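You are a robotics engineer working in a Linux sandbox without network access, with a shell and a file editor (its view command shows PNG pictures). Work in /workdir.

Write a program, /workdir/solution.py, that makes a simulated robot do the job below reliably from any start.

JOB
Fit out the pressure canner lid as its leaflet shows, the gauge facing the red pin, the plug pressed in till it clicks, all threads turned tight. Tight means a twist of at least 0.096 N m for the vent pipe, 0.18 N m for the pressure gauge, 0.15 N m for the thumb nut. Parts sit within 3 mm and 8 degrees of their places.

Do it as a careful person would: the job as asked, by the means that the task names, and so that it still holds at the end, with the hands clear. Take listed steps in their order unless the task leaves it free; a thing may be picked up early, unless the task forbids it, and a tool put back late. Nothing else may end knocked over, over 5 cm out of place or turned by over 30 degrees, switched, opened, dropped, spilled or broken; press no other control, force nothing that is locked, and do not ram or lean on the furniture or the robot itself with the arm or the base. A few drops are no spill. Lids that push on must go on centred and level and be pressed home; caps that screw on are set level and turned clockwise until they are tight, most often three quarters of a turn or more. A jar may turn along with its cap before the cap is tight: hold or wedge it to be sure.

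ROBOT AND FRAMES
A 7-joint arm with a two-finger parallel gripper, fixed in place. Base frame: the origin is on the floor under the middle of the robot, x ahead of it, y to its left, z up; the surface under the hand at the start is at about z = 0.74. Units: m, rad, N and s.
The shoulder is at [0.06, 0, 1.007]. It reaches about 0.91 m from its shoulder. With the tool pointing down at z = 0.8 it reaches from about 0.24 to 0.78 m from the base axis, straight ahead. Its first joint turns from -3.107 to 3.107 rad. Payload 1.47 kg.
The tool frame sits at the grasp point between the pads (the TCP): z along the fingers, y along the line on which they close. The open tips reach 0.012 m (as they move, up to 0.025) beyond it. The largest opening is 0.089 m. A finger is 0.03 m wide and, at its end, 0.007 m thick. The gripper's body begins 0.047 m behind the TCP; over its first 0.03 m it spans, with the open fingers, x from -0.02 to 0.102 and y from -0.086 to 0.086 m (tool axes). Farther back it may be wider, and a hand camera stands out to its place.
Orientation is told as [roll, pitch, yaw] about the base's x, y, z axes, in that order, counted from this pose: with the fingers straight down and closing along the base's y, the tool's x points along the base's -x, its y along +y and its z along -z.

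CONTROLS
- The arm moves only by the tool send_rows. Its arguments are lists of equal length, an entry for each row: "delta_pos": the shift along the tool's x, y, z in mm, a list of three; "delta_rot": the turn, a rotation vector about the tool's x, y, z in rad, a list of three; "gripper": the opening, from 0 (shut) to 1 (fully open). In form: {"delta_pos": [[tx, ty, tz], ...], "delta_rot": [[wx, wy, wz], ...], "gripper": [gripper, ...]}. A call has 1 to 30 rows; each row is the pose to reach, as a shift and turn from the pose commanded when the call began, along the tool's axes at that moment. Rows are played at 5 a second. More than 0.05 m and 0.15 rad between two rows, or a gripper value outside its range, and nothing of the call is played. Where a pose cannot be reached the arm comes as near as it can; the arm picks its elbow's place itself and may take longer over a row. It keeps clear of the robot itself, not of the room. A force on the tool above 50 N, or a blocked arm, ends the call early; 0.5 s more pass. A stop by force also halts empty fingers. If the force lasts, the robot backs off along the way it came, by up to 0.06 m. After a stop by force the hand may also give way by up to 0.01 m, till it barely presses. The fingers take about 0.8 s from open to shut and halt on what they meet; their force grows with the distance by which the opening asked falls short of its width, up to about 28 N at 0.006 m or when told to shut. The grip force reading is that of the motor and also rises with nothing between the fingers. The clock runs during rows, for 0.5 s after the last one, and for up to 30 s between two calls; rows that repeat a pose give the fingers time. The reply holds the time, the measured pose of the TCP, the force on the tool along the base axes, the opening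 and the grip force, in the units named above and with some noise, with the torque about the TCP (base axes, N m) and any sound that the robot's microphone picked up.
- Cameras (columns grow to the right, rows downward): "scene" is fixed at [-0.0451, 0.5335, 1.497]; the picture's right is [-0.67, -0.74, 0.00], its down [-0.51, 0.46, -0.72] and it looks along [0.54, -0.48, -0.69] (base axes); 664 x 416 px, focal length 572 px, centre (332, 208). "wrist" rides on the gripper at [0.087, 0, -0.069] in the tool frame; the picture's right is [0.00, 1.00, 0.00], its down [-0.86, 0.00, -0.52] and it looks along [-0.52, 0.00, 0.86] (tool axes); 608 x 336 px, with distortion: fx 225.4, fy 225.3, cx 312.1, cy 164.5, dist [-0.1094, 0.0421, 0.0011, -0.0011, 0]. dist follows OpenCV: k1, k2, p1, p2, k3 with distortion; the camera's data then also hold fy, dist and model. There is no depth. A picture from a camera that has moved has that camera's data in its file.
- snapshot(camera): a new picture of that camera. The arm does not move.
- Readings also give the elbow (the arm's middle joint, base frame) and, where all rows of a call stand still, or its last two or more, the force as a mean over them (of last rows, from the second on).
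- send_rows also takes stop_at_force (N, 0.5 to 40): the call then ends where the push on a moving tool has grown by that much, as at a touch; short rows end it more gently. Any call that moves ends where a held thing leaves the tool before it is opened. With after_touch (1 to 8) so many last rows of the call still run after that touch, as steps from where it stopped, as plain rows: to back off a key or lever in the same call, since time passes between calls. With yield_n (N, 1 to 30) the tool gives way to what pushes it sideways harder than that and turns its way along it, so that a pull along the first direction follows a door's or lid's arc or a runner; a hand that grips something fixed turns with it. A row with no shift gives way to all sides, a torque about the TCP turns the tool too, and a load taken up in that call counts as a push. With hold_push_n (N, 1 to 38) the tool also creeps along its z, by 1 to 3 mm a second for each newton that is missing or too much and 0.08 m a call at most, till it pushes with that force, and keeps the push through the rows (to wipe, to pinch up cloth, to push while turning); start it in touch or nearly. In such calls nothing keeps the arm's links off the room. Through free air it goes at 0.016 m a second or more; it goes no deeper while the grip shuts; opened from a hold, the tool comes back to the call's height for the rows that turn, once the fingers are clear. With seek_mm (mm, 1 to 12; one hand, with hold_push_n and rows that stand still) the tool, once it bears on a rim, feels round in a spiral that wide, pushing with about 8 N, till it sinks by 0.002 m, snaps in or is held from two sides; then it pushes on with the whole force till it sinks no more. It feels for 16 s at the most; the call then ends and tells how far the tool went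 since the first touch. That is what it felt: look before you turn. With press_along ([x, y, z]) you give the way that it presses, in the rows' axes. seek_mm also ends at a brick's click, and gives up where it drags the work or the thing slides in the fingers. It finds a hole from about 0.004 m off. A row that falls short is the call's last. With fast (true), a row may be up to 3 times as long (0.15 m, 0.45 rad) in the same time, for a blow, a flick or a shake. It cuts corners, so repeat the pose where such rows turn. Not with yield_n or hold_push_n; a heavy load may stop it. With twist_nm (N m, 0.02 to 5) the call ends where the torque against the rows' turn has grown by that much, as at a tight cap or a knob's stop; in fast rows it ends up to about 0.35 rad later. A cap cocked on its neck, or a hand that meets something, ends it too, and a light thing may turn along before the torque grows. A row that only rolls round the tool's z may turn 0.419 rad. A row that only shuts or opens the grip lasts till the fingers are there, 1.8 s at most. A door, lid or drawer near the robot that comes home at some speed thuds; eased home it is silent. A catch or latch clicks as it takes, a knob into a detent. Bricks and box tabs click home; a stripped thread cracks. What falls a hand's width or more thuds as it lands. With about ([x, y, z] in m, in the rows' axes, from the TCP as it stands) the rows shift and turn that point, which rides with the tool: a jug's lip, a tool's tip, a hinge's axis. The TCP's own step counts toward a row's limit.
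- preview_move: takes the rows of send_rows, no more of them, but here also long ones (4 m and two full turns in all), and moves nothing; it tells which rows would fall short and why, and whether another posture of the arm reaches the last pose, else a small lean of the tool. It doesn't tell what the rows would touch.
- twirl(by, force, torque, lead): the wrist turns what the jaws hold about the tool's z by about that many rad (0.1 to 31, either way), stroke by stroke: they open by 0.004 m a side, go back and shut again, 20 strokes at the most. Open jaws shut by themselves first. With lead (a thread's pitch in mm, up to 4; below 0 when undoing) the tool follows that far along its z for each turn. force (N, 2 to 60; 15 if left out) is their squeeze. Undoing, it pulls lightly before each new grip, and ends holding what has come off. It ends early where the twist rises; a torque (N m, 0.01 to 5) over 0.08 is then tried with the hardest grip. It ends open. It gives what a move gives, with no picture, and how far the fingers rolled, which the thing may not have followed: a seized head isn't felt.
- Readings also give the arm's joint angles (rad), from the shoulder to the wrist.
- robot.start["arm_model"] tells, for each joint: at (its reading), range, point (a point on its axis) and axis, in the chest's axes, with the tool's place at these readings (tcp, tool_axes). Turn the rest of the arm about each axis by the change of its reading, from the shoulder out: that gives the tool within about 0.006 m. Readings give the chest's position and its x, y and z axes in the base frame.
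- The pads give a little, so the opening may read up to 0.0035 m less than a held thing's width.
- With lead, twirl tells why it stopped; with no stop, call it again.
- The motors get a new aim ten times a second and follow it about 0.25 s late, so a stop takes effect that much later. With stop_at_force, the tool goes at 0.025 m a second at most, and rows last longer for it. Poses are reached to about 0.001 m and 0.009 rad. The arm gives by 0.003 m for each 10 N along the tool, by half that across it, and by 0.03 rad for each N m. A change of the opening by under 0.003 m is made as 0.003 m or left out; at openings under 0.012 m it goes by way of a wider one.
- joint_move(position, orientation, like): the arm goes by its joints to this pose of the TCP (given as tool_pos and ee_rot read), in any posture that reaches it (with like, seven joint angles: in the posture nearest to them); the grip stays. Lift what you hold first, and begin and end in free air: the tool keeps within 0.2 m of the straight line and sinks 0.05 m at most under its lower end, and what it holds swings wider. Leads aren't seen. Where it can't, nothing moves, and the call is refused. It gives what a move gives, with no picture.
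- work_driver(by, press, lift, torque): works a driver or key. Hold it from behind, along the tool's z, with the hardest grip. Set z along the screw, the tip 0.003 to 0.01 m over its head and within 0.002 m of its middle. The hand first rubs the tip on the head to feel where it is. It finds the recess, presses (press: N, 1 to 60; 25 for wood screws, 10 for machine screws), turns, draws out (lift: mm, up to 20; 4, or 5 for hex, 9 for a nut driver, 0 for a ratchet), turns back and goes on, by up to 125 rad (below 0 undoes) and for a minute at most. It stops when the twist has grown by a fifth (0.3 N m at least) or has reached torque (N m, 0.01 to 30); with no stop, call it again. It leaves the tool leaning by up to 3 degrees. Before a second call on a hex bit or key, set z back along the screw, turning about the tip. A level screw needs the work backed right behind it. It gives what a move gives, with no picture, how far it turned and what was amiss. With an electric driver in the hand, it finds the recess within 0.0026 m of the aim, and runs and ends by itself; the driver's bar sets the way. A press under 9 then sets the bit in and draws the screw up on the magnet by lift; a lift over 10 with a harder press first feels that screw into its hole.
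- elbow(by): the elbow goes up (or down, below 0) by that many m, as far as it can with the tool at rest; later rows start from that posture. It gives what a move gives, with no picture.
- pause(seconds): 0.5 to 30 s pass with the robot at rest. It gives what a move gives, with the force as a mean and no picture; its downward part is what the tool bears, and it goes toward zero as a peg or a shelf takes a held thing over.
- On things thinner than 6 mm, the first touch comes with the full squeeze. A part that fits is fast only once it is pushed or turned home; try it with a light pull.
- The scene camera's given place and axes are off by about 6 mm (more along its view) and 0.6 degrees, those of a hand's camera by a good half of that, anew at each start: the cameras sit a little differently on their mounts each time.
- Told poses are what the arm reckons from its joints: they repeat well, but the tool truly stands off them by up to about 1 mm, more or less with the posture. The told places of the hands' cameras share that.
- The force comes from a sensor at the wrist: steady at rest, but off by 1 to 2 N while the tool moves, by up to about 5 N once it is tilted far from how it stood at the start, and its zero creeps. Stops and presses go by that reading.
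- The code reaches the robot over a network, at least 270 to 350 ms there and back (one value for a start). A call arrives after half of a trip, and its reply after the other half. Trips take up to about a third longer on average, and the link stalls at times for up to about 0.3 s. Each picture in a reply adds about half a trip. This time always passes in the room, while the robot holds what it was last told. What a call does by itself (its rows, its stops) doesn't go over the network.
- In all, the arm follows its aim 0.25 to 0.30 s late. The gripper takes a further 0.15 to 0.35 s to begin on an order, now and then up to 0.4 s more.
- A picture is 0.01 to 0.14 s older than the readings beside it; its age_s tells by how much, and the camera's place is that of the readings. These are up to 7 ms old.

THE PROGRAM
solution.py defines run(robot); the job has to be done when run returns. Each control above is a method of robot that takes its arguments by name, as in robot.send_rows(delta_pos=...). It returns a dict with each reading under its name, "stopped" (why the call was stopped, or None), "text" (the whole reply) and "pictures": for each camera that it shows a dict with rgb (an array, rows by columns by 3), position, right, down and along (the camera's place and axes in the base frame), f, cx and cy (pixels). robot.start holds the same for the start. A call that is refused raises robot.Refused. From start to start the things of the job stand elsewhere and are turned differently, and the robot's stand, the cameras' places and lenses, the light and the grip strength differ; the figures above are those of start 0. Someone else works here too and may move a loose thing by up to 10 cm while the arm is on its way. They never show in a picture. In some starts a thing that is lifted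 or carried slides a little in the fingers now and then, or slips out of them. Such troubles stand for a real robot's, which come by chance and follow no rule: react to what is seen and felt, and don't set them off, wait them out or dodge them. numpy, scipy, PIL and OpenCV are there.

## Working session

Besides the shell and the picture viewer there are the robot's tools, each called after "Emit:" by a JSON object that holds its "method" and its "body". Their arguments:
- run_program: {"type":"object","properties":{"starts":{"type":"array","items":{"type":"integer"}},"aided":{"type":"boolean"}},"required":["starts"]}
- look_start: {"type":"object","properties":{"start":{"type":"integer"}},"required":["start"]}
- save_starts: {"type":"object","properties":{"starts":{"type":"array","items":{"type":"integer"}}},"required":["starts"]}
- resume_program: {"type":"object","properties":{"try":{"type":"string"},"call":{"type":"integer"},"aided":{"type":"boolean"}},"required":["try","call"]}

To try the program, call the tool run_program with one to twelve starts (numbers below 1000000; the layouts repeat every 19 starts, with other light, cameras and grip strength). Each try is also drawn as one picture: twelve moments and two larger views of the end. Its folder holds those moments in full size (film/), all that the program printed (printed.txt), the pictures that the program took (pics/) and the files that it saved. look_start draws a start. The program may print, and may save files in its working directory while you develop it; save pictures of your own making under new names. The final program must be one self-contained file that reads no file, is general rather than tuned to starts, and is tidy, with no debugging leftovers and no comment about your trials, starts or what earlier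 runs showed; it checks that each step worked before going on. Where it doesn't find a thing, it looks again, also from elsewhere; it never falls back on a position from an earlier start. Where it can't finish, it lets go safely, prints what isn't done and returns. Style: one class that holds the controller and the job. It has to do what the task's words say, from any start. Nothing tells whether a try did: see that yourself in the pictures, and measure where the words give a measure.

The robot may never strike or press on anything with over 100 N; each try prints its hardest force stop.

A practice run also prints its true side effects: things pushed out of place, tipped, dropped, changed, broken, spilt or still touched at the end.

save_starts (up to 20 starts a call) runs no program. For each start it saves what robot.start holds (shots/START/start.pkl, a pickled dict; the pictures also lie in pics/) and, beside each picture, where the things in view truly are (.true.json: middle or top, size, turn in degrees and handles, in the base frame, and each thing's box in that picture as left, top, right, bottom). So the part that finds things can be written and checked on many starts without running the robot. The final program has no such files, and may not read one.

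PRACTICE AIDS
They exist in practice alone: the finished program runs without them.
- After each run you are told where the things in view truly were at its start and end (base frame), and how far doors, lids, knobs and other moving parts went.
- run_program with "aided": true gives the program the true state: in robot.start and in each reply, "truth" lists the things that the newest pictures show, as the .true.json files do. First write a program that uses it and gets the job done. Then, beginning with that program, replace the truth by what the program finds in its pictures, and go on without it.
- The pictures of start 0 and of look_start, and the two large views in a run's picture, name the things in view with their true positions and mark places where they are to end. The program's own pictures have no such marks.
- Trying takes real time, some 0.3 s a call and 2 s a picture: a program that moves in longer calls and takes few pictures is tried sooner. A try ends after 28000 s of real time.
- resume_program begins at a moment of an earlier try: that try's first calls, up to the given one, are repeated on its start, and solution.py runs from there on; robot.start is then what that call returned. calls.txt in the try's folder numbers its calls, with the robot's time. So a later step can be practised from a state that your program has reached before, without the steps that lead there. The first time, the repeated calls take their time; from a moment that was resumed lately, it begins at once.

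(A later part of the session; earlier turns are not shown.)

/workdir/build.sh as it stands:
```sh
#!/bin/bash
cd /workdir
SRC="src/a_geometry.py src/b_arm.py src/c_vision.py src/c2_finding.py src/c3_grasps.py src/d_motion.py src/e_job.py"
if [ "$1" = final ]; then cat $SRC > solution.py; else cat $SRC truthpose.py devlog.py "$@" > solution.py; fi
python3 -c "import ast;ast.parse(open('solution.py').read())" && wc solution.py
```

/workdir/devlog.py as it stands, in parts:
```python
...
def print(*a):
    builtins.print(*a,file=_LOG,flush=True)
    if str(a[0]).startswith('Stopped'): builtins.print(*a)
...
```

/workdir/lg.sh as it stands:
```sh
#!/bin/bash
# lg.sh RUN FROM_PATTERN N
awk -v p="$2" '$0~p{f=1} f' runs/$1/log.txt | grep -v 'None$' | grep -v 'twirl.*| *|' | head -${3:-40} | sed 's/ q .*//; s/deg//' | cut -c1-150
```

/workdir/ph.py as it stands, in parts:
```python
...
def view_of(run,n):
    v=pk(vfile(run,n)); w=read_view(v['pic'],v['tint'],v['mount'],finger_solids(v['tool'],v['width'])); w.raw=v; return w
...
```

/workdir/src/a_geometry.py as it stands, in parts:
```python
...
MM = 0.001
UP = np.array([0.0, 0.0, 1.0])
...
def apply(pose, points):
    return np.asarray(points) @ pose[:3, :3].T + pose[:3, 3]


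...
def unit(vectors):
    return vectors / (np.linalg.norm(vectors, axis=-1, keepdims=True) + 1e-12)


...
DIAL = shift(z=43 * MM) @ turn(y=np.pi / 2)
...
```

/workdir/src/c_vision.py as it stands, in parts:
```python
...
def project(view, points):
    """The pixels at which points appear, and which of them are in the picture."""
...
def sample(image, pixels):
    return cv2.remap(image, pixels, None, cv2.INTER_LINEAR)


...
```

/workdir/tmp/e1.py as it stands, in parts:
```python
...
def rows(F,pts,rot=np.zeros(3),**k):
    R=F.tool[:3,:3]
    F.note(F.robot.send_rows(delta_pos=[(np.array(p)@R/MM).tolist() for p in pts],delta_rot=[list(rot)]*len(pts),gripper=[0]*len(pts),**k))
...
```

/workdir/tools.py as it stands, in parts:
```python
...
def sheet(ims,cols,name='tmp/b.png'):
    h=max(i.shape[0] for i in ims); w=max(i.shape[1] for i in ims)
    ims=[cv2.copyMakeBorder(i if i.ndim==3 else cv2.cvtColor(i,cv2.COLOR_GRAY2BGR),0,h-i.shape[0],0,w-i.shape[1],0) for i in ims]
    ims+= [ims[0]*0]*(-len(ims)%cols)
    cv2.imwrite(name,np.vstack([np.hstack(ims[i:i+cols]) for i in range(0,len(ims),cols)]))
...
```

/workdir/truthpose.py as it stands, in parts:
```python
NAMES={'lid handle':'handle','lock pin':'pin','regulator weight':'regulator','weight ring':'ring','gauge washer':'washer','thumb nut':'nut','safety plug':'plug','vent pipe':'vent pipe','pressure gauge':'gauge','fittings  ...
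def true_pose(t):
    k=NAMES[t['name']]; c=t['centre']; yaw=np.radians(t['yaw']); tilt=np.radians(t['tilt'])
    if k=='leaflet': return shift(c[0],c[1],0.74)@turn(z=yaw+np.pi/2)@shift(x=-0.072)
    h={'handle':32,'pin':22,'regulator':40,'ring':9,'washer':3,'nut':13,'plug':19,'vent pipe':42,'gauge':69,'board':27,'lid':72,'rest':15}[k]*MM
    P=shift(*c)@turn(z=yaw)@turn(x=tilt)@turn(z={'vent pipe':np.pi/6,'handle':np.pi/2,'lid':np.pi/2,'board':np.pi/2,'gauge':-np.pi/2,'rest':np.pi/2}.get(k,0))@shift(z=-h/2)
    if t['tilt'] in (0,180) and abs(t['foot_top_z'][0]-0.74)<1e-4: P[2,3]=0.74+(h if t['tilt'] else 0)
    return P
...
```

```bash
cd /workdir && grep -h 'twirl' runs/0*/log.txt runs/0*/printed.txt | grep -v '| *|' | sed 's/.*twirl//' | cut -c1-170 | head -30; grep -h 'commanded pose' runs/0*/printed.txt | sed 's/.*stopped in row [0-9]*: //' | cut -c1-200| sort | uniq -c | sort -rn | head -5; for r in 020_start102 021_start100 021_start104 021_start108; do ./lg.sh $r 'hold plug' 14 | cut -c1-110 | awk '/inspect/{exit}1'; done
```

```text
 z 94.3 w 35.6 F -0.1 -0.2 0.1 M [0.03, -0.01, 0.01] | the twist at the wrist rose to the torque asked for |  2.443
 z 96.3 w 35.6 F -0.5 -0.4 0.1 M [0.07, -0.07, 0.01] | the twist at the wrist rose to the torque asked for |  3.107
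 z 93.7 w 36.3 F -0.1 0.0 -0.3 M [0.0, 0.0, 0.0] | the twist at the wrist rose to the torque asked for |  4.014
 z 95.9 w 35.6 F 0.0 -0.1 0.0 M [0.02, 0.01, 0.01] | the twist at the wrist rose to the torque asked for |  3.142
 z 73.8 w 29.2 F 0.4 -0.7 0.1 M [0.1, 0.07, 0.01] | the twist at the wrist rose to the torque asked for |  1.466
 z 94.3 w 36.0 F -0.2 -0.5 -0.1 M [0.06, -0.02, 0.02] | the twist at the wrist rose to the torque asked for |  2.74
 z 74.7 w 31.6 F -0.1 0.0 -0.5 M [-0.01, -0.02, 0.01] | the twist at the wrist rose to the torque asked for |  0.716
 z 92.4 w 36.0 F 0.1 -0.1 0.1 M [0.02, 0.02, 0.0] | the twist at the wrist rose to the torque asked for |  2.775
 z 73.0 w 29.2 F 0.4 -0.8 -0.1 M [0.11, 0.07, 0.0] | the twist at the wrist rose to the torque asked for |  1.396
 z 93.7 w 35.9 F -0.2 0.0 0.0 M [0.01, -0.03, 0.0] | the twist at the wrist rose to the torque asked for |  2.95
 z 72.9 w 29.2 F 0.0 -0.3 -0.1 M [0.05, -0.01, 0.01] | the twist at the wrist rose to the torque asked for |  2.321
 z 94.2 w 35.6 F -0.3 0.2 -0.3 M [-0.02, -0.03, -0.01] | the twist at the wrist rose to the torque asked for |  2.531
 z 75.5 w 33.3 F -0.1 0.3 0.0 M [-0.04, 0.0, 0.0] | the twist at the wrist rose to the torque asked for |  1.082
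 t=43.7 p=[485.1, 10.8, 836.0] rot=[0.0, 0.004, 1.571] F=[-0.01, -0.12, 0.12] M=[0.02, 0.0, 0.01] w=0.0 gf=19.8 the jaws are shut, and hold nothing [('fingers rolled', 0.
 t=46.6 p=[485.1, 10.8, 836.0] rot=[0.0, 0.004, 1.571] F=[-0.06, -0.12, 0.13] M=[0.02, 0.02, 0.01] w=0.0 gf=19.8 the jaws are shut, and hold nothing [('fingers rolled', 0
 t=49.4 p=[485.1, 10.8, 836.0] rot=[0.0, 0.004, 1.571] F=[0.0, -0.1, 0.12] M=[-0.01, 0.01, 0.01] w=0.0 gf=20.4 the jaws are shut, and hold nothing [('fingers rolled', 0.0
 t=83.8 p=[484.9, 10.6, 838.2] rot=[-0.005, 0.0, 1.853] F=[0.05, 0.01, -0.01] M=[0.01, 0.03, 0.01] w=36.0 gf=0.0  [('fingers rolled', 6.004), ('strokes', 3)]
 t=113.0 p=[484.7, 10.6, 837.4] rot=[-0.012, 0.009, 2.14] F=[0.1, 0.0, -0.08] M=[-0.03, 0.03, 0.02] w=36.0 gf=0.1  [('fingers rolled', 6.004), ('strokes', 3)]
 t=143.0 p=[484.5, 10.8, 836.9] rot=[-0.014, 0.014, 2.421] F=[0.14, 0.09, 0.02] M=[0.0, 0.01, 0.01] w=36.0 gf=0.0  [('fingers rolled', 6.004), ('strokes', 4)]
 t=67.7 p=[485.5, 11.3, 836.0] rot=[0.0, -0.005, 1.569] F=[0.32, -0.09, 0.27] M=[0.0, 0.04, 0.0] w=0.0 gf=22.7 the jaws are shut, and hold nothing [('fingers rolled', 0.0
 t=76.5 p=[462.5, 312.6, 820.3] rot=[0.0, 0.002, 2.365] F=[0.16, 0.13, -0.25] M=[-0.03, 0.01, 0.0] w=0.0 gf=22.5 the jaws are shut, and hold nothing [('fingers rolled', 0
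 t=43.9 p=[390.9, 382.8, 819.6] rot=[-0.004, -0.002, 2.358] F=[0.25, -0.11, 0.04] M=[-0.01, 0.07, 0.0] w=0.0 gf=20.3 the jaws are shut, and hold nothing [('fingers rolled
 t=59.7 p=[355.5, 347.0, 817.2] rot=[-0.004, -0.007, 2.295] F=[-0.38, 0.29, 0.17] M=[-0.04, -0.04, 0.0] w=32.8 gf=0.0  [('fingers rolled', 6.004), ('strokes', 3)]
 t=88.5 p=[355.6, 346.6, 816.6] rot=[-0.008, -0.007, 2.569] F=[-0.23, 0.54, -0.08] M=[-0.1, -0.04, 0.0] w=32.8 gf=0.2  [('fingers rolled', 6.004), ('strokes', 3)]
 t=117.1 p=[354.8, 346.8, 816.2] rot=[-0.021, -0.005, 2.852] F=[-0.41, 0.47, 0.31] M=[-0.09, -0.12, 0.0] w=32.8 gf=0.0  [('fingers rolled', 6.004), ('strokes', 3)]
 t=146.3 p=[354.3, 346.4, 815.6] rot=[-0.032, -0.005, 3.133] F=[-0.43, 0.23, -0.09] M=[0.01, -0.06, 0.0] w=32.8 gf=0.0  [('fingers rolled', 6.004), ('strokes', 4)]
 t=161.1 p=[355.0, 346.4, 815.3] rot=[-0.038, -0.005, 3.115] F=[-0.17, 0.29, -0.43] M=[-0.03, -0.05, 0.01] w=32.8 gf=0.0 the twist at the wrist rose to the torque asked f
 z 98.4 w 35.6 F 0.1 -0.1 0.3 M [-0.01, 0.01, 0.0] | None | None 7.994 [0.1301, 0.0031, 1.296] / chest position: [-0.0002, -0.0, 1.0069] / chest axes: [[1.0, 0.0, 0.0], [
 z 96.8 w 35.6 F -0.1 -0.3 0.2 M [0.03, -0.02, 0.0] | None | None 7.994 0.1319, 0.0038, 1.2959] / chest position: [-0.0002, -0.0, 1.0069] / chest axes: [[1.0, 0.0, 0.0], 
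 z 95.2 w 35.6 F -0.2 -0.1 0.3 M [0.0, -0.04, 0.0] | None | None 7.994 0.1321, 0.0019, 1.2959] / chest position: [-0.0002, -0.0, 1.0069] / chest axes: [[1.0, 0.0, 0.0], [
     12 the force on the tool changed by as much as was asked; the commanded pose now lies on the row's line, as far along as the tool got | None None 
     10 the force on the tool changed by as much as was asked; the commanded pose now lies on the row's line, as far along as the tool got 
      7 the force on the tool changed by as much as was asked; the commanded pose now lies on the row's line, as far along as the tool got
      2 the torque grew by the amount asked; the commanded pose is now the measured one 
      1 the held thing left the tool; the commanded pose is now the measured one [('stopped in row 3', 'the held thing left the tool; the commanded pose is now the measured one')]
[153 t=431 p34] hold plug match 0.14 shift -0.1 -0.0 -0.1 rot -0.0 0.0 0.0 at -38.1 66.7 69.0 tilt 1 err 1.5 -
[157 t=439 p34]    lowered: part at -37.2 66.2 37.5 F 0.9 0.8 1.2
   [158] t=442 send_rows z 74.2 w 19.6 F -0.8 -2.6 10.4 M [-0.03, -0.01, 0.03] |  |  
   [159] t=444 send_rows z 74.1 w 19.6 F -2.5 -6.0 17.7 M [-0.16, 0.08, 0.04] |  |  
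   [160] t=447 send_rows z 74.0 w 19.6 F -3.5 -7.9 25.6 M [-0.24, 0.1, 0.04] |  |  
   [161] t=450 send_rows z 72.9 w 19.6 F -3.3 -8.2 28.5 M [-0.29, 0.15, 0.03] |  | snap 
   [162] t=452 send_rows z 73.1 w 19.6 F 2.6 3.6 -0.3 M [0.11, -0.09, 0.05] |  |  
[171 t=466 p36]    lid 2 match 0.62 -1.9 -0.3 -0.1 0.72
[207 t=574 p42] hold plug match 0.16 shift 0.0 0.0 0.0 rot 0.0 -0.0 0.0 at -39.0 66.1 69.4 tilt 0 err -0.8 -0.
[209 t=578 p42]    lowered: part at -38.2 65.7 44.7 F -0.3 -0.5 0.0
   [210] t=581 send_rows z 80.4 w 19.6 F -3.2 -4.0 8.9 M [-0.03, -0.01, 0.01] |  |  
   [211] t=584 send_rows z 80.1 w 19.6 F -0.2 -0.2 0.2 M [0.04, 0.03, 0.04] |  |  
[214 t=588 p42]    lowered: part at -36.7 66.0 45.8 F 0.2 -0.3 -0.1
[217 t=592 p42]    lowered: part at -38.5 66.4 44.4 F 0.1 -0.5 -0.1
   [218] t=595 send_rows z 80.2 w 19.6 F -2.9 -5.1 9.4 M [-0.08, 0.0, -0.01] |  |  
   [219] t=597 send_rows z 79.8 w 19.6 F -0.1 -0.4 0.0 M [0.05, -0.02, 0.03] |  |  
[222 t=602 p42]    lowered: part at -37.7 67.3 44.9 F 0.2 -0.3 0.0
   [223] t=604 send_rows z 80.6 w 19.6 F -1.3 -4.0 8.6 M [-0.04, -0.04, 0.0] |  |  
   [224] t=607 send_rows z 80.4 w 19.6 F 0.3 -0.3 0.0 M [0.04, 0.0, 0.03] |  |  
[227 t=611 p42]    lowered: part at -39.0 66.6 43.6 F -0.1 -0.5 0.1
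   [228] t=614 send_rows z 73.9 w 19.6 F -2.5 -4.1 7.4 M [-0.03, 0.0, 0.02] |  |  
   [229] t=617 send_rows z 74.0 w 19.6 F 0.0 -0.6 2.5 M [0.05, -0.05, 0.04] |  |  
[149 t=417 p34] hold plug match 0.30 shift 0.0 0.1 0.0 rot 0.0 -0.0 -0.0 at -38.5 64.5 70.2 tilt 0 err -0.3 0.
[151 t=421 p34]    lowered: part at -37.8 65.9 45.1 F -0.3 -0.3 0.1
   [152] t=424 send_rows z 79.1 w 19.7 F -3.9 -4.0 9.7 M [-0.07, 0.07, -0.01] |  |  
   [153] t=426 send_rows z 71.7 w 19.7 F -5.4 -7.2 17.2 M [-0.17, 0.11, -0.04] |  | snap 
   [154] t=429 send_rows z 71.8 w 19.7 F -0.2 3.5 0.4 M [0.03, 0.07, 0.02] |  |  
[216 t=535 p39] hold plug match 0.29 shift -0.1 0.0 -0.1 rot 0.0 -0.0 0.0 at -39.1 66.4 69.8 tilt 0 err -0.9 -
[218 t=539 p39]    lowered: part at -37.8 66.5 44.0 F -0.5 0.4 0.4
   [219] t=542 send_rows z 74.2 w 19.9 F -2.5 -4.2 10.1 M [-0.18, 0.04, -0.01] |  |  
   [220] t=545 send_rows z 74.0 w 19.9 F -4.5 -7.0 18.8 M [-0.24, 0.11, -0.01] |  |  
   [221] t=548 send_rows z 72.8 w 19.9 F -4.4 -9.3 25.5 M [-0.29, 0.03, 0.0] |  | snap 
   [222] t=550 send_rows z 72.8 w 19.9 F 0.6 4.8 1.4 M [0.03, -0.08, 0.03] |  |  
```

```bash
cd /workdir && ./lg.sh 021_start100 '\[229\]' 14; cat > tmp/v3.py <<'EOF'
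from ph import *
ims=[]
def face(view,pose,side,n=44):
    g=(np.arange(n)-(n-1)/2)/n*0.044
    P=apply(pose@DIAL,np.dstack([*np.meshgrid(g,g),np.full((n,n),side*0.010)]))
    ray=unit(view.camera[:3,3]-P[n//2,n//2]); c=ray@pose[:3,0]*side
    px,ins=project(view,P); im=sample(view.rgb,px)
    return c,im,ins.all()
fs=[f for r in ('021_start108','021_start104','020_start100') for f in sorted(glob.glob(f'runs/{r}/v_*gauge.pkl'))]
for f in fs:
    run=f.split('/')[1]; n=int(f.split('v_')[1][:3]); v=view_of(run,n)
    T=[true_pose(t) for t in v.raw['truth'] if NAMES.get(t['name'])=='gauge']
    if not T: continue
    for side in (1,-1):
        c,im,ok=face(v,T[0],side)
        if c>0.2 and ok and np.linalg.norm(v.camera[:3,3]-T[0][:3,3])<0.24:
            g=im.mean(2); m=np.hypot(*np.mgrid[-21.5:22,-21.5:22])<20
            d=(cv2.morphologyEx(g,cv2.MORPH_BLACKHAT,np.ones((7,7)))/(g+10))[m]
            o=cv2.resize(im[...,::-1].astype(np.uint8),(150,150),interpolation=cv2.INTER_CUBIC)
            cv2.putText(o,f'{side:+d} c{c:.2f} {d.mean():.3f}',(2,12),0,0.45,(0,255,255)); cv2.putText(o,f'{np.degrees(np.arccos(T[0][2,2])):.0f} {run[-3:]} {n}',(2,145),0,0.45,(0,255,255)); ims.append(o)
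print(len(ims)); sheet(ims[:60],10)
EOF
OMP_NUM_THREADS=1 python3 tmp/v3.py
```

```text
[36 t=50 p12] survey 48s mount 0.2 1.2 -2.5 clutter 6358
     leaflet at 238.9 0.1 144.5 tilt 0 err 2.9 2.6 0.0 0 ******
     nut at -35.2 279.8 3.9 tilt 180 err 0.5 -0.3 -2.7 180 ******
[45 t=80 p15] search handle 0.06 3 match 0.31 at 92.7 161.0 16.0 tilt 0 err 1.0 0.3 -0.0 0
[45 t=80 p15] plan handle 0>0 1.1s cost 0.27 way (1, 0) at 0.0 0.0 -6.0 pick 0 c0.07 place 0 c0.03
[53 t=98 p16] picked handle width 76.0 match 0.35
[56 t=102 p17] hold handle match 0.26 shift 0.4 0.1 0.4 rot 0.0 -0.1 -0.0 at 1.2 0.9 102.6 tilt 0 err 0.5 0.3 -0.4 0
[58 t=107 p17]    lowered: part at 0.1 -0.6 70.8 F -0.1 0.0 -0.3
[61 t=111 p17]    lowered: part at 1.3 0.3 72.0 F -0.1 -0.3 0.6
[65 t=120 p17]    lowered: part at -0.0 -0.2 34.1 F -0.1 -0.2 0.3
[74 t=134 p19] inspect handle 0.3 best 0.33 at 0.6 -0.6 50.3 tilt 0 err 1.1 -0.4 0.0 0 yaw 0.2
[84 t=157 p22] search nut 0.06 3 match 0.44 at -34.9 280.2 6.5 tilt 0 err 0.5 0.2 -0.4 0
[84 t=157 p22] plan nut 0>0 1.2s cost 2.03 way (0, 0) at 0.0 -0.0 -3.0 pick 0 c0.17 place 0 c0.25
[92 t=175 p23] picked nut width 24.0 match 0.50
47awk: warning: escape sequence `\[' treated as plain `['
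awk: warning: escape sequence `\]' treated as plain `]'
```

View /workdir/tmp/b.png

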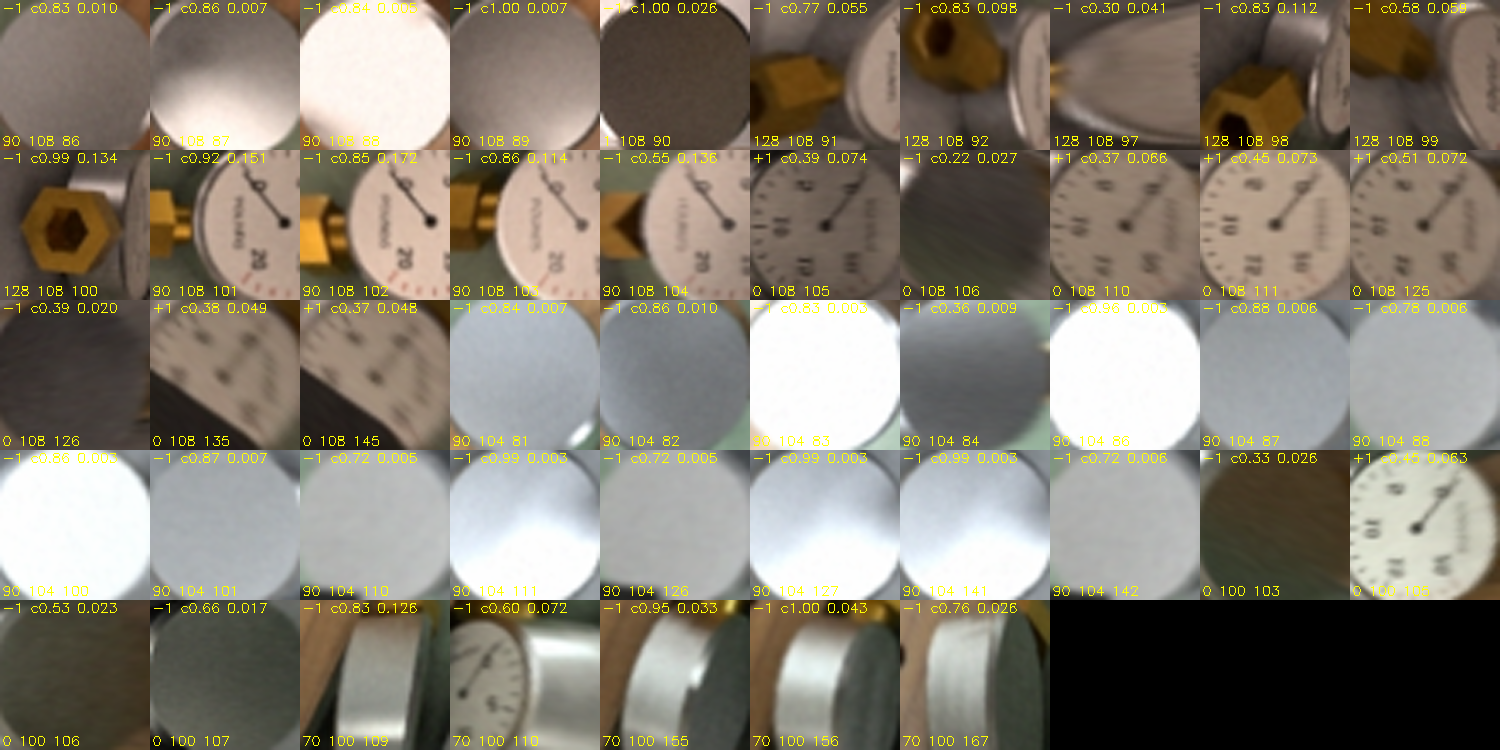

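```bash
cd /workdir && grep -A16 '^   .229.' runs/021_start100/log.txt | cut -c1-150; cat tmp/p4.py | head -30
```

```text
   [229] t=617 send_rows z 74.0 w 19.6 F 0.0 -0.6 2.5 M [0.05, -0.05, 0.04] |  |  
[239 t=634 p44] inspect plug 0.8 best 0.65 at -37.8 65.8 47.3 tilt 0 err 1.1 0.1 -0.7 0deg yaw -30.5
[245 t=645 p45]    lowered short by 2.3
   [246] t=648 send_rows z 80.2 w 0.0 F -2.2 -2.9 11.1 M [-0.07, 0.08, -0.01] |  | snap 
   [247] t=650 send_rows z 80.6 w 0.0 F 0.1 -0.3 0.4 M [0.05, 0.03, 0.01] |  |  
[255 t=663 p47] inspect plug -0.1 best 0.65 at -38.1 66.0 46.4 tilt 0 err 0.7 0.1 -0.3 0deg yaw -30.7
[267 t=693 p50] search pin 0.06 3 match 0.64 at 184.2 -240.6 10.5 tilt 0 err 0.5 -0.7 -0.3 0deg
[267 t=693 p50] plan pin 0>0 1.4s cost 1.00 way (0, -10) at 0.0 0.0 -6.0 pick -10 c0.25 place -10 c0.29 q 0.8 0.1 0.0 2.4 0.3 0.7 1.2
[276 t=715 p51] picked pin width 14.8 match 0.71
[280 t=722 p52] hold pin match 0.08 shift 0.0 -0.0 0.0 rot -0.0 -0.0 0.0 at -69.4 0.9 70.4 tilt 0 err -0.6 -0.1 1.6 0deg
[282 t=726 p52]    lowered: part at -69.5 -0.1 47.2 F -0.2 -0.8 0.6
[285 t=730 p52]    lowered: part at -69.4 -0.0 47.0 F 0.0 -0.5 0.5
[288 t=734 p52]    lowered: part at -69.3 0.9 46.8 F 0.0 -0.7 0.4
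[292 t=740 p52]    lowered: part at -71.0 0.9 36.9 F -0.1 -0.7 1.1
[301 t=755 p54] inspect pin -0.3 best 0.67 at -69.5 -0.2 45.7 tilt 0 err 1.3 -0.2 -0.5 0deg yaw -75.0
[313 t=779 p57] search vent pipe 0.06 3 match 0.47 at 99.6 -262.8 10.0 tilt 90 err 0.6 0.5 -0.1 0deg
[313 t=779 p57] plan vent pipe 90>0 1.8s cost 3.01 way (1, 80) at -8.0 0.0 -3.0 pick -10 c0.00 place 80 c0.00 q 0.3 1.0 -0.0 1.5 0.8 1.9 -2.6
import sys; sys.path.insert(0,'.')
from ph import *
def setat(F,tool,joints,w):
    F.reading={'tool_pos':tool[:3,3],'ee_rot':Rotation.from_matrix(tool[:3,:3]*[-1,1,-1]).as_euler('xyz'),'joint angles':joints,'grip_width':w}
def why(F,a,b,points,margin):
    w=F.reading['grip_width']; boxes=hand_boxes(w,w)
    if F.held:
        load=apply(F.held.pose,SKINS[kind_of(F.held.name)]); boxes=np.vstack([boxes,[[load.min(0),load.max(0)]]])
    Q=np.linspace(a,b,int(np.abs(b-a).max()/0.05)+3)[1:]
    for k,q in enumerate(Q):
        T=chain(F.arm,q)[0]
        if clearance(T,boxes,points)<margin:
            i=np.argmin([clearance(T,boxes[j:j+1],points) for j in range(len(boxes))]); L=apply(inverse(T),points); d=np.linalg.norm(np.maximum(np.maximum(boxes[i,0]-L,L-boxes[i,1]),0),axis=1)
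            return f'{k}/{len(Q)} box{i} {d.min()/MM:.0f} at {np.round(apply(inverse(F.poses["lid"]),points[d.argmin()])/MM)}'
        if not F.arm_is_clear(q,points): return f'{k}/{len(Q)} arm'
    return 'ok'
def trav(F,goal,joints):
    points=F.obstacles(); here=F.tool; print('from',F.joints,'to',joints)
    for rise in (0, 0.02, 0.04, 0.06, 0.09, 0.14, 0.2, 0.28):
        height=min(here[2,3],goal[2,3])+rise
        (up,first),(over,last)=aloft(F.arm,here,F.joints,height),aloft(F.arm,goal,joints,height)
        print(rise,'|',why(F,F.joints,first,points,1e-4),'|',why(F,first,last,points,0.01),'|',why(F,last,joints,points,1e-4))
if __name__=='__main__':
    F=state('020_start104',15); name='handle'
    p=F.plan(name,F.poses[name],[F.seat_pose(name,SEATS[name].lowest,y) for y in YAWS[::12]]); print(say(p))
    tool=shift(z=0.03)@p.pick.tool; setat(F,tool,solve(F.arm,tool,p.pick.joints),0.076)
    F.held=SimpleNamespace(name=name,pose=inverse(p.grasp.tool)); del F.poses[name]
    goal=shift(z=0.072+0.014-0.034)@p.place.tool; trav(F,goal,solve(F.arm,goal,p.place.joints))
    F=state('020_start102',115); name='gauge'
    p=F.plan_parking(name,np.inf); print(say(p)); setat(F,F.v['tool'],F.v['joints'],0.059)
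```

```bash
cd /workdir && cat tmp/common.py - > tmp/e1.py <<'EOF'
def go(F):
    T0=F.tool; s=unit(np.cross(UP,T0[:3,3])); r=np.cross(s,UP); B=np.array([r,s,UP])
    P={'loop':[(0,3,4),(0,3,4),(0,1.5,4),(0,0,4),(0,0,3),(0,0,1.5),(0,0,0),(0,0,0)],
       'vert':[(0,0,4),(0,0,4),(0,0,3),(0,0,1.5),(0,0,0),(0,0,0)],
       'dither':[(a*np.cos(k*2.0),a*np.sin(k*2.0),a*np.cos(k*2.0+1)) for k,a in enumerate(np.linspace(3,0,12))]+[(0,0,0)],
       'slow':[(0,6,6)]+[(0,a,a) for a in np.linspace(6,0,9)]+[(0,0,0)],
       'fast':[(0,8,8),(0,8,8),(0,8,8),(0,0,0),(0,0,0)],
       'fast2':[(4,4,4),(4,4,4),(0,0,0),(0,0,0)]}
    for k,p in P.items():
        E=[]
        for i in range(8):
            rows(F,list(np.array(p)@B*MM)); E.append(B@(F.tool-T0)[:3,3]/MM)
        E=np.array(E); print(k,'mean',np.round(E.mean(0),2),'std',np.round(E.std(0),2),'\n  ',np.round(E[:,0],1),np.round(E[:,1],1))
EOF
python3 mkres.py 021_start108 23 tmp/e1.py
```

```text
  1475  38846 705184 solution.py
resume at call 90
```

Emit:
{"method": "resume_program", "body": {"try": "021_start108", "call": 90, "aided": true}}

```text
start 108: the program ran to its end; ended at 294 s after 48 calls; force stops 0; side effects: cl nut is still touched; picture: runs/026_start108/film.png
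truly, at the start (base frame, m): lid handle middle [0.213, 0.771, 0.756], turned -140.0 degrees; lock pin middle [0.311, 0.178, 0.751], turned -149.0 degrees; regulator weight middle [0.114, 0.391, 0.76], turned 42.0 degrees; weight ring middle [0.211, 0.646, 0.744], turned -26.0 degrees; weight ring middle [0.098, 0.649, 0.744], turned -82.0 degrees; gauge washer middle [0.097, 0.545, 0.756], turned -50.0 degrees; thumb nut middle [0.169, 0.61, 0.746], turned -51.0 degrees; safety plug middle [0.348, 0.209, 0.749], turned 75.0 degrees; vent pipe middle [0.548, 0.346, 0.75], turned 15.0 degrees; pressure gauge middle [0.477, 0.348, 0.768], turned 76.0 degrees; pressure canner lid middle [0.3, 0.456, 0.776], turned -45.0 degrees; washer rest middle [0.097, 0.545, 0.747], turned -50.0 degrees; fittings board middle [0.456, 0.329, 0.753], turned -45.0 degrees; long rail middle [-0.007, 0.615, 0.762], turned -45.0 degrees; canner lid leaflet middle [0.47, 0.611, 0.883], turned -46.0 degrees
truly, at the end (base frame, m): lid handle middle [0.3, 0.456, 0.79], turned 135.0 degrees; lock pin middle [0.311, 0.178, 0.751], turned -149.0 degrees; regulator weight middle [0.114, 0.391, 0.76], turned 42.0 degrees; weight ring middle [0.211, 0.646, 0.744], turned -26.0 degrees; weight ring middle [0.098, 0.649, 0.744], turned -82.0 degrees; gauge washer middle [0.097, 0.545, 0.756], turned -50.0 degrees; thumb nut middle [0.301, 0.455, 0.832], turned -52.0 degrees; safety plug middle [0.348, 0.209, 0.749], turned 75.0 degrees; pressure gauge middle [0.477, 0.348, 0.768], turned 76.0 degrees; pressure canner lid middle [0.3, 0.456, 0.776], turned -45.0 degrees; canner lid leaflet middle [0.47, 0.611, 0.883], turned -46.0 degrees; fittings board middle [0.456, 0.329, 0.753], turned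 -45.0 degrees; washer rest middle [0.097, 0.545, 0.747], turned -50.0 degrees; short rail middle [0.09, 0.712, 0.762], turned -45.0 degrees; long rail middle [-0.007, 0.615, 0.762], turned -45.0 degrees; short rail middle [0.154, 0.776, 0.762], turned -45.0 degrees
```

```bash
cd /workdir && cat runs/026_start108/log.txt
```

```text
loop mean [-0.26 -0.5  -0.08] std [0.17 0.12 0.14] 
   [-0.1 -0.4 -0.4 -0.4 -0.  -0.5 -0.2 -0.1] [-0.6 -0.5 -0.5 -0.3 -0.4 -0.6 -0.6 -0.6]
vert mean [-0.07 -0.67 -0.35] std [0.24 0.18 0.37] 
   [-0.2 -0.1  0.1 -0.   0.2 -0.6  0.   0.1] [-0.6 -0.6 -0.5 -0.5 -0.5 -0.9 -0.9 -0.9]
dither mean [-0.18 -0.4  -0.08] std [0.23 0.17 0.23] 
   [-0.3  0.1 -0.1 -0.5 -0.  -0.2 -0.6  0. ] [-0.3 -0.2 -0.6 -0.3 -0.4 -0.6 -0.6 -0.2]
slow mean [-0.11 -0.37 -0.39] std [0.31 0.32 0.21] 
   [-0.   0.1 -0.1  0.2 -0.  -0.2 -0.9 -0. ] [-0.1 -0.4 -0.3 -0.9  0.2 -0.4 -0.7 -0.4]
fast mean [-0.28 -0.66 -0.26] std [0.22 0.11 0.23] 
   [-0.6 -0.6 -0.2 -0.3  0.  -0.2 -0.  -0.4] [-0.7 -0.6 -0.8 -0.8 -0.6 -0.6 -0.5 -0.7]
fast2 mean [-0.52 -0.66 -0.25] std [0.29 0.27 0.34] 
   [-0.3 -0.2 -0.2 -1.  -0.9 -0.6 -0.5 -0.5] [-1.  -1.  -0.5 -0.4 -0.5 -0.2 -0.8 -0.8]
```

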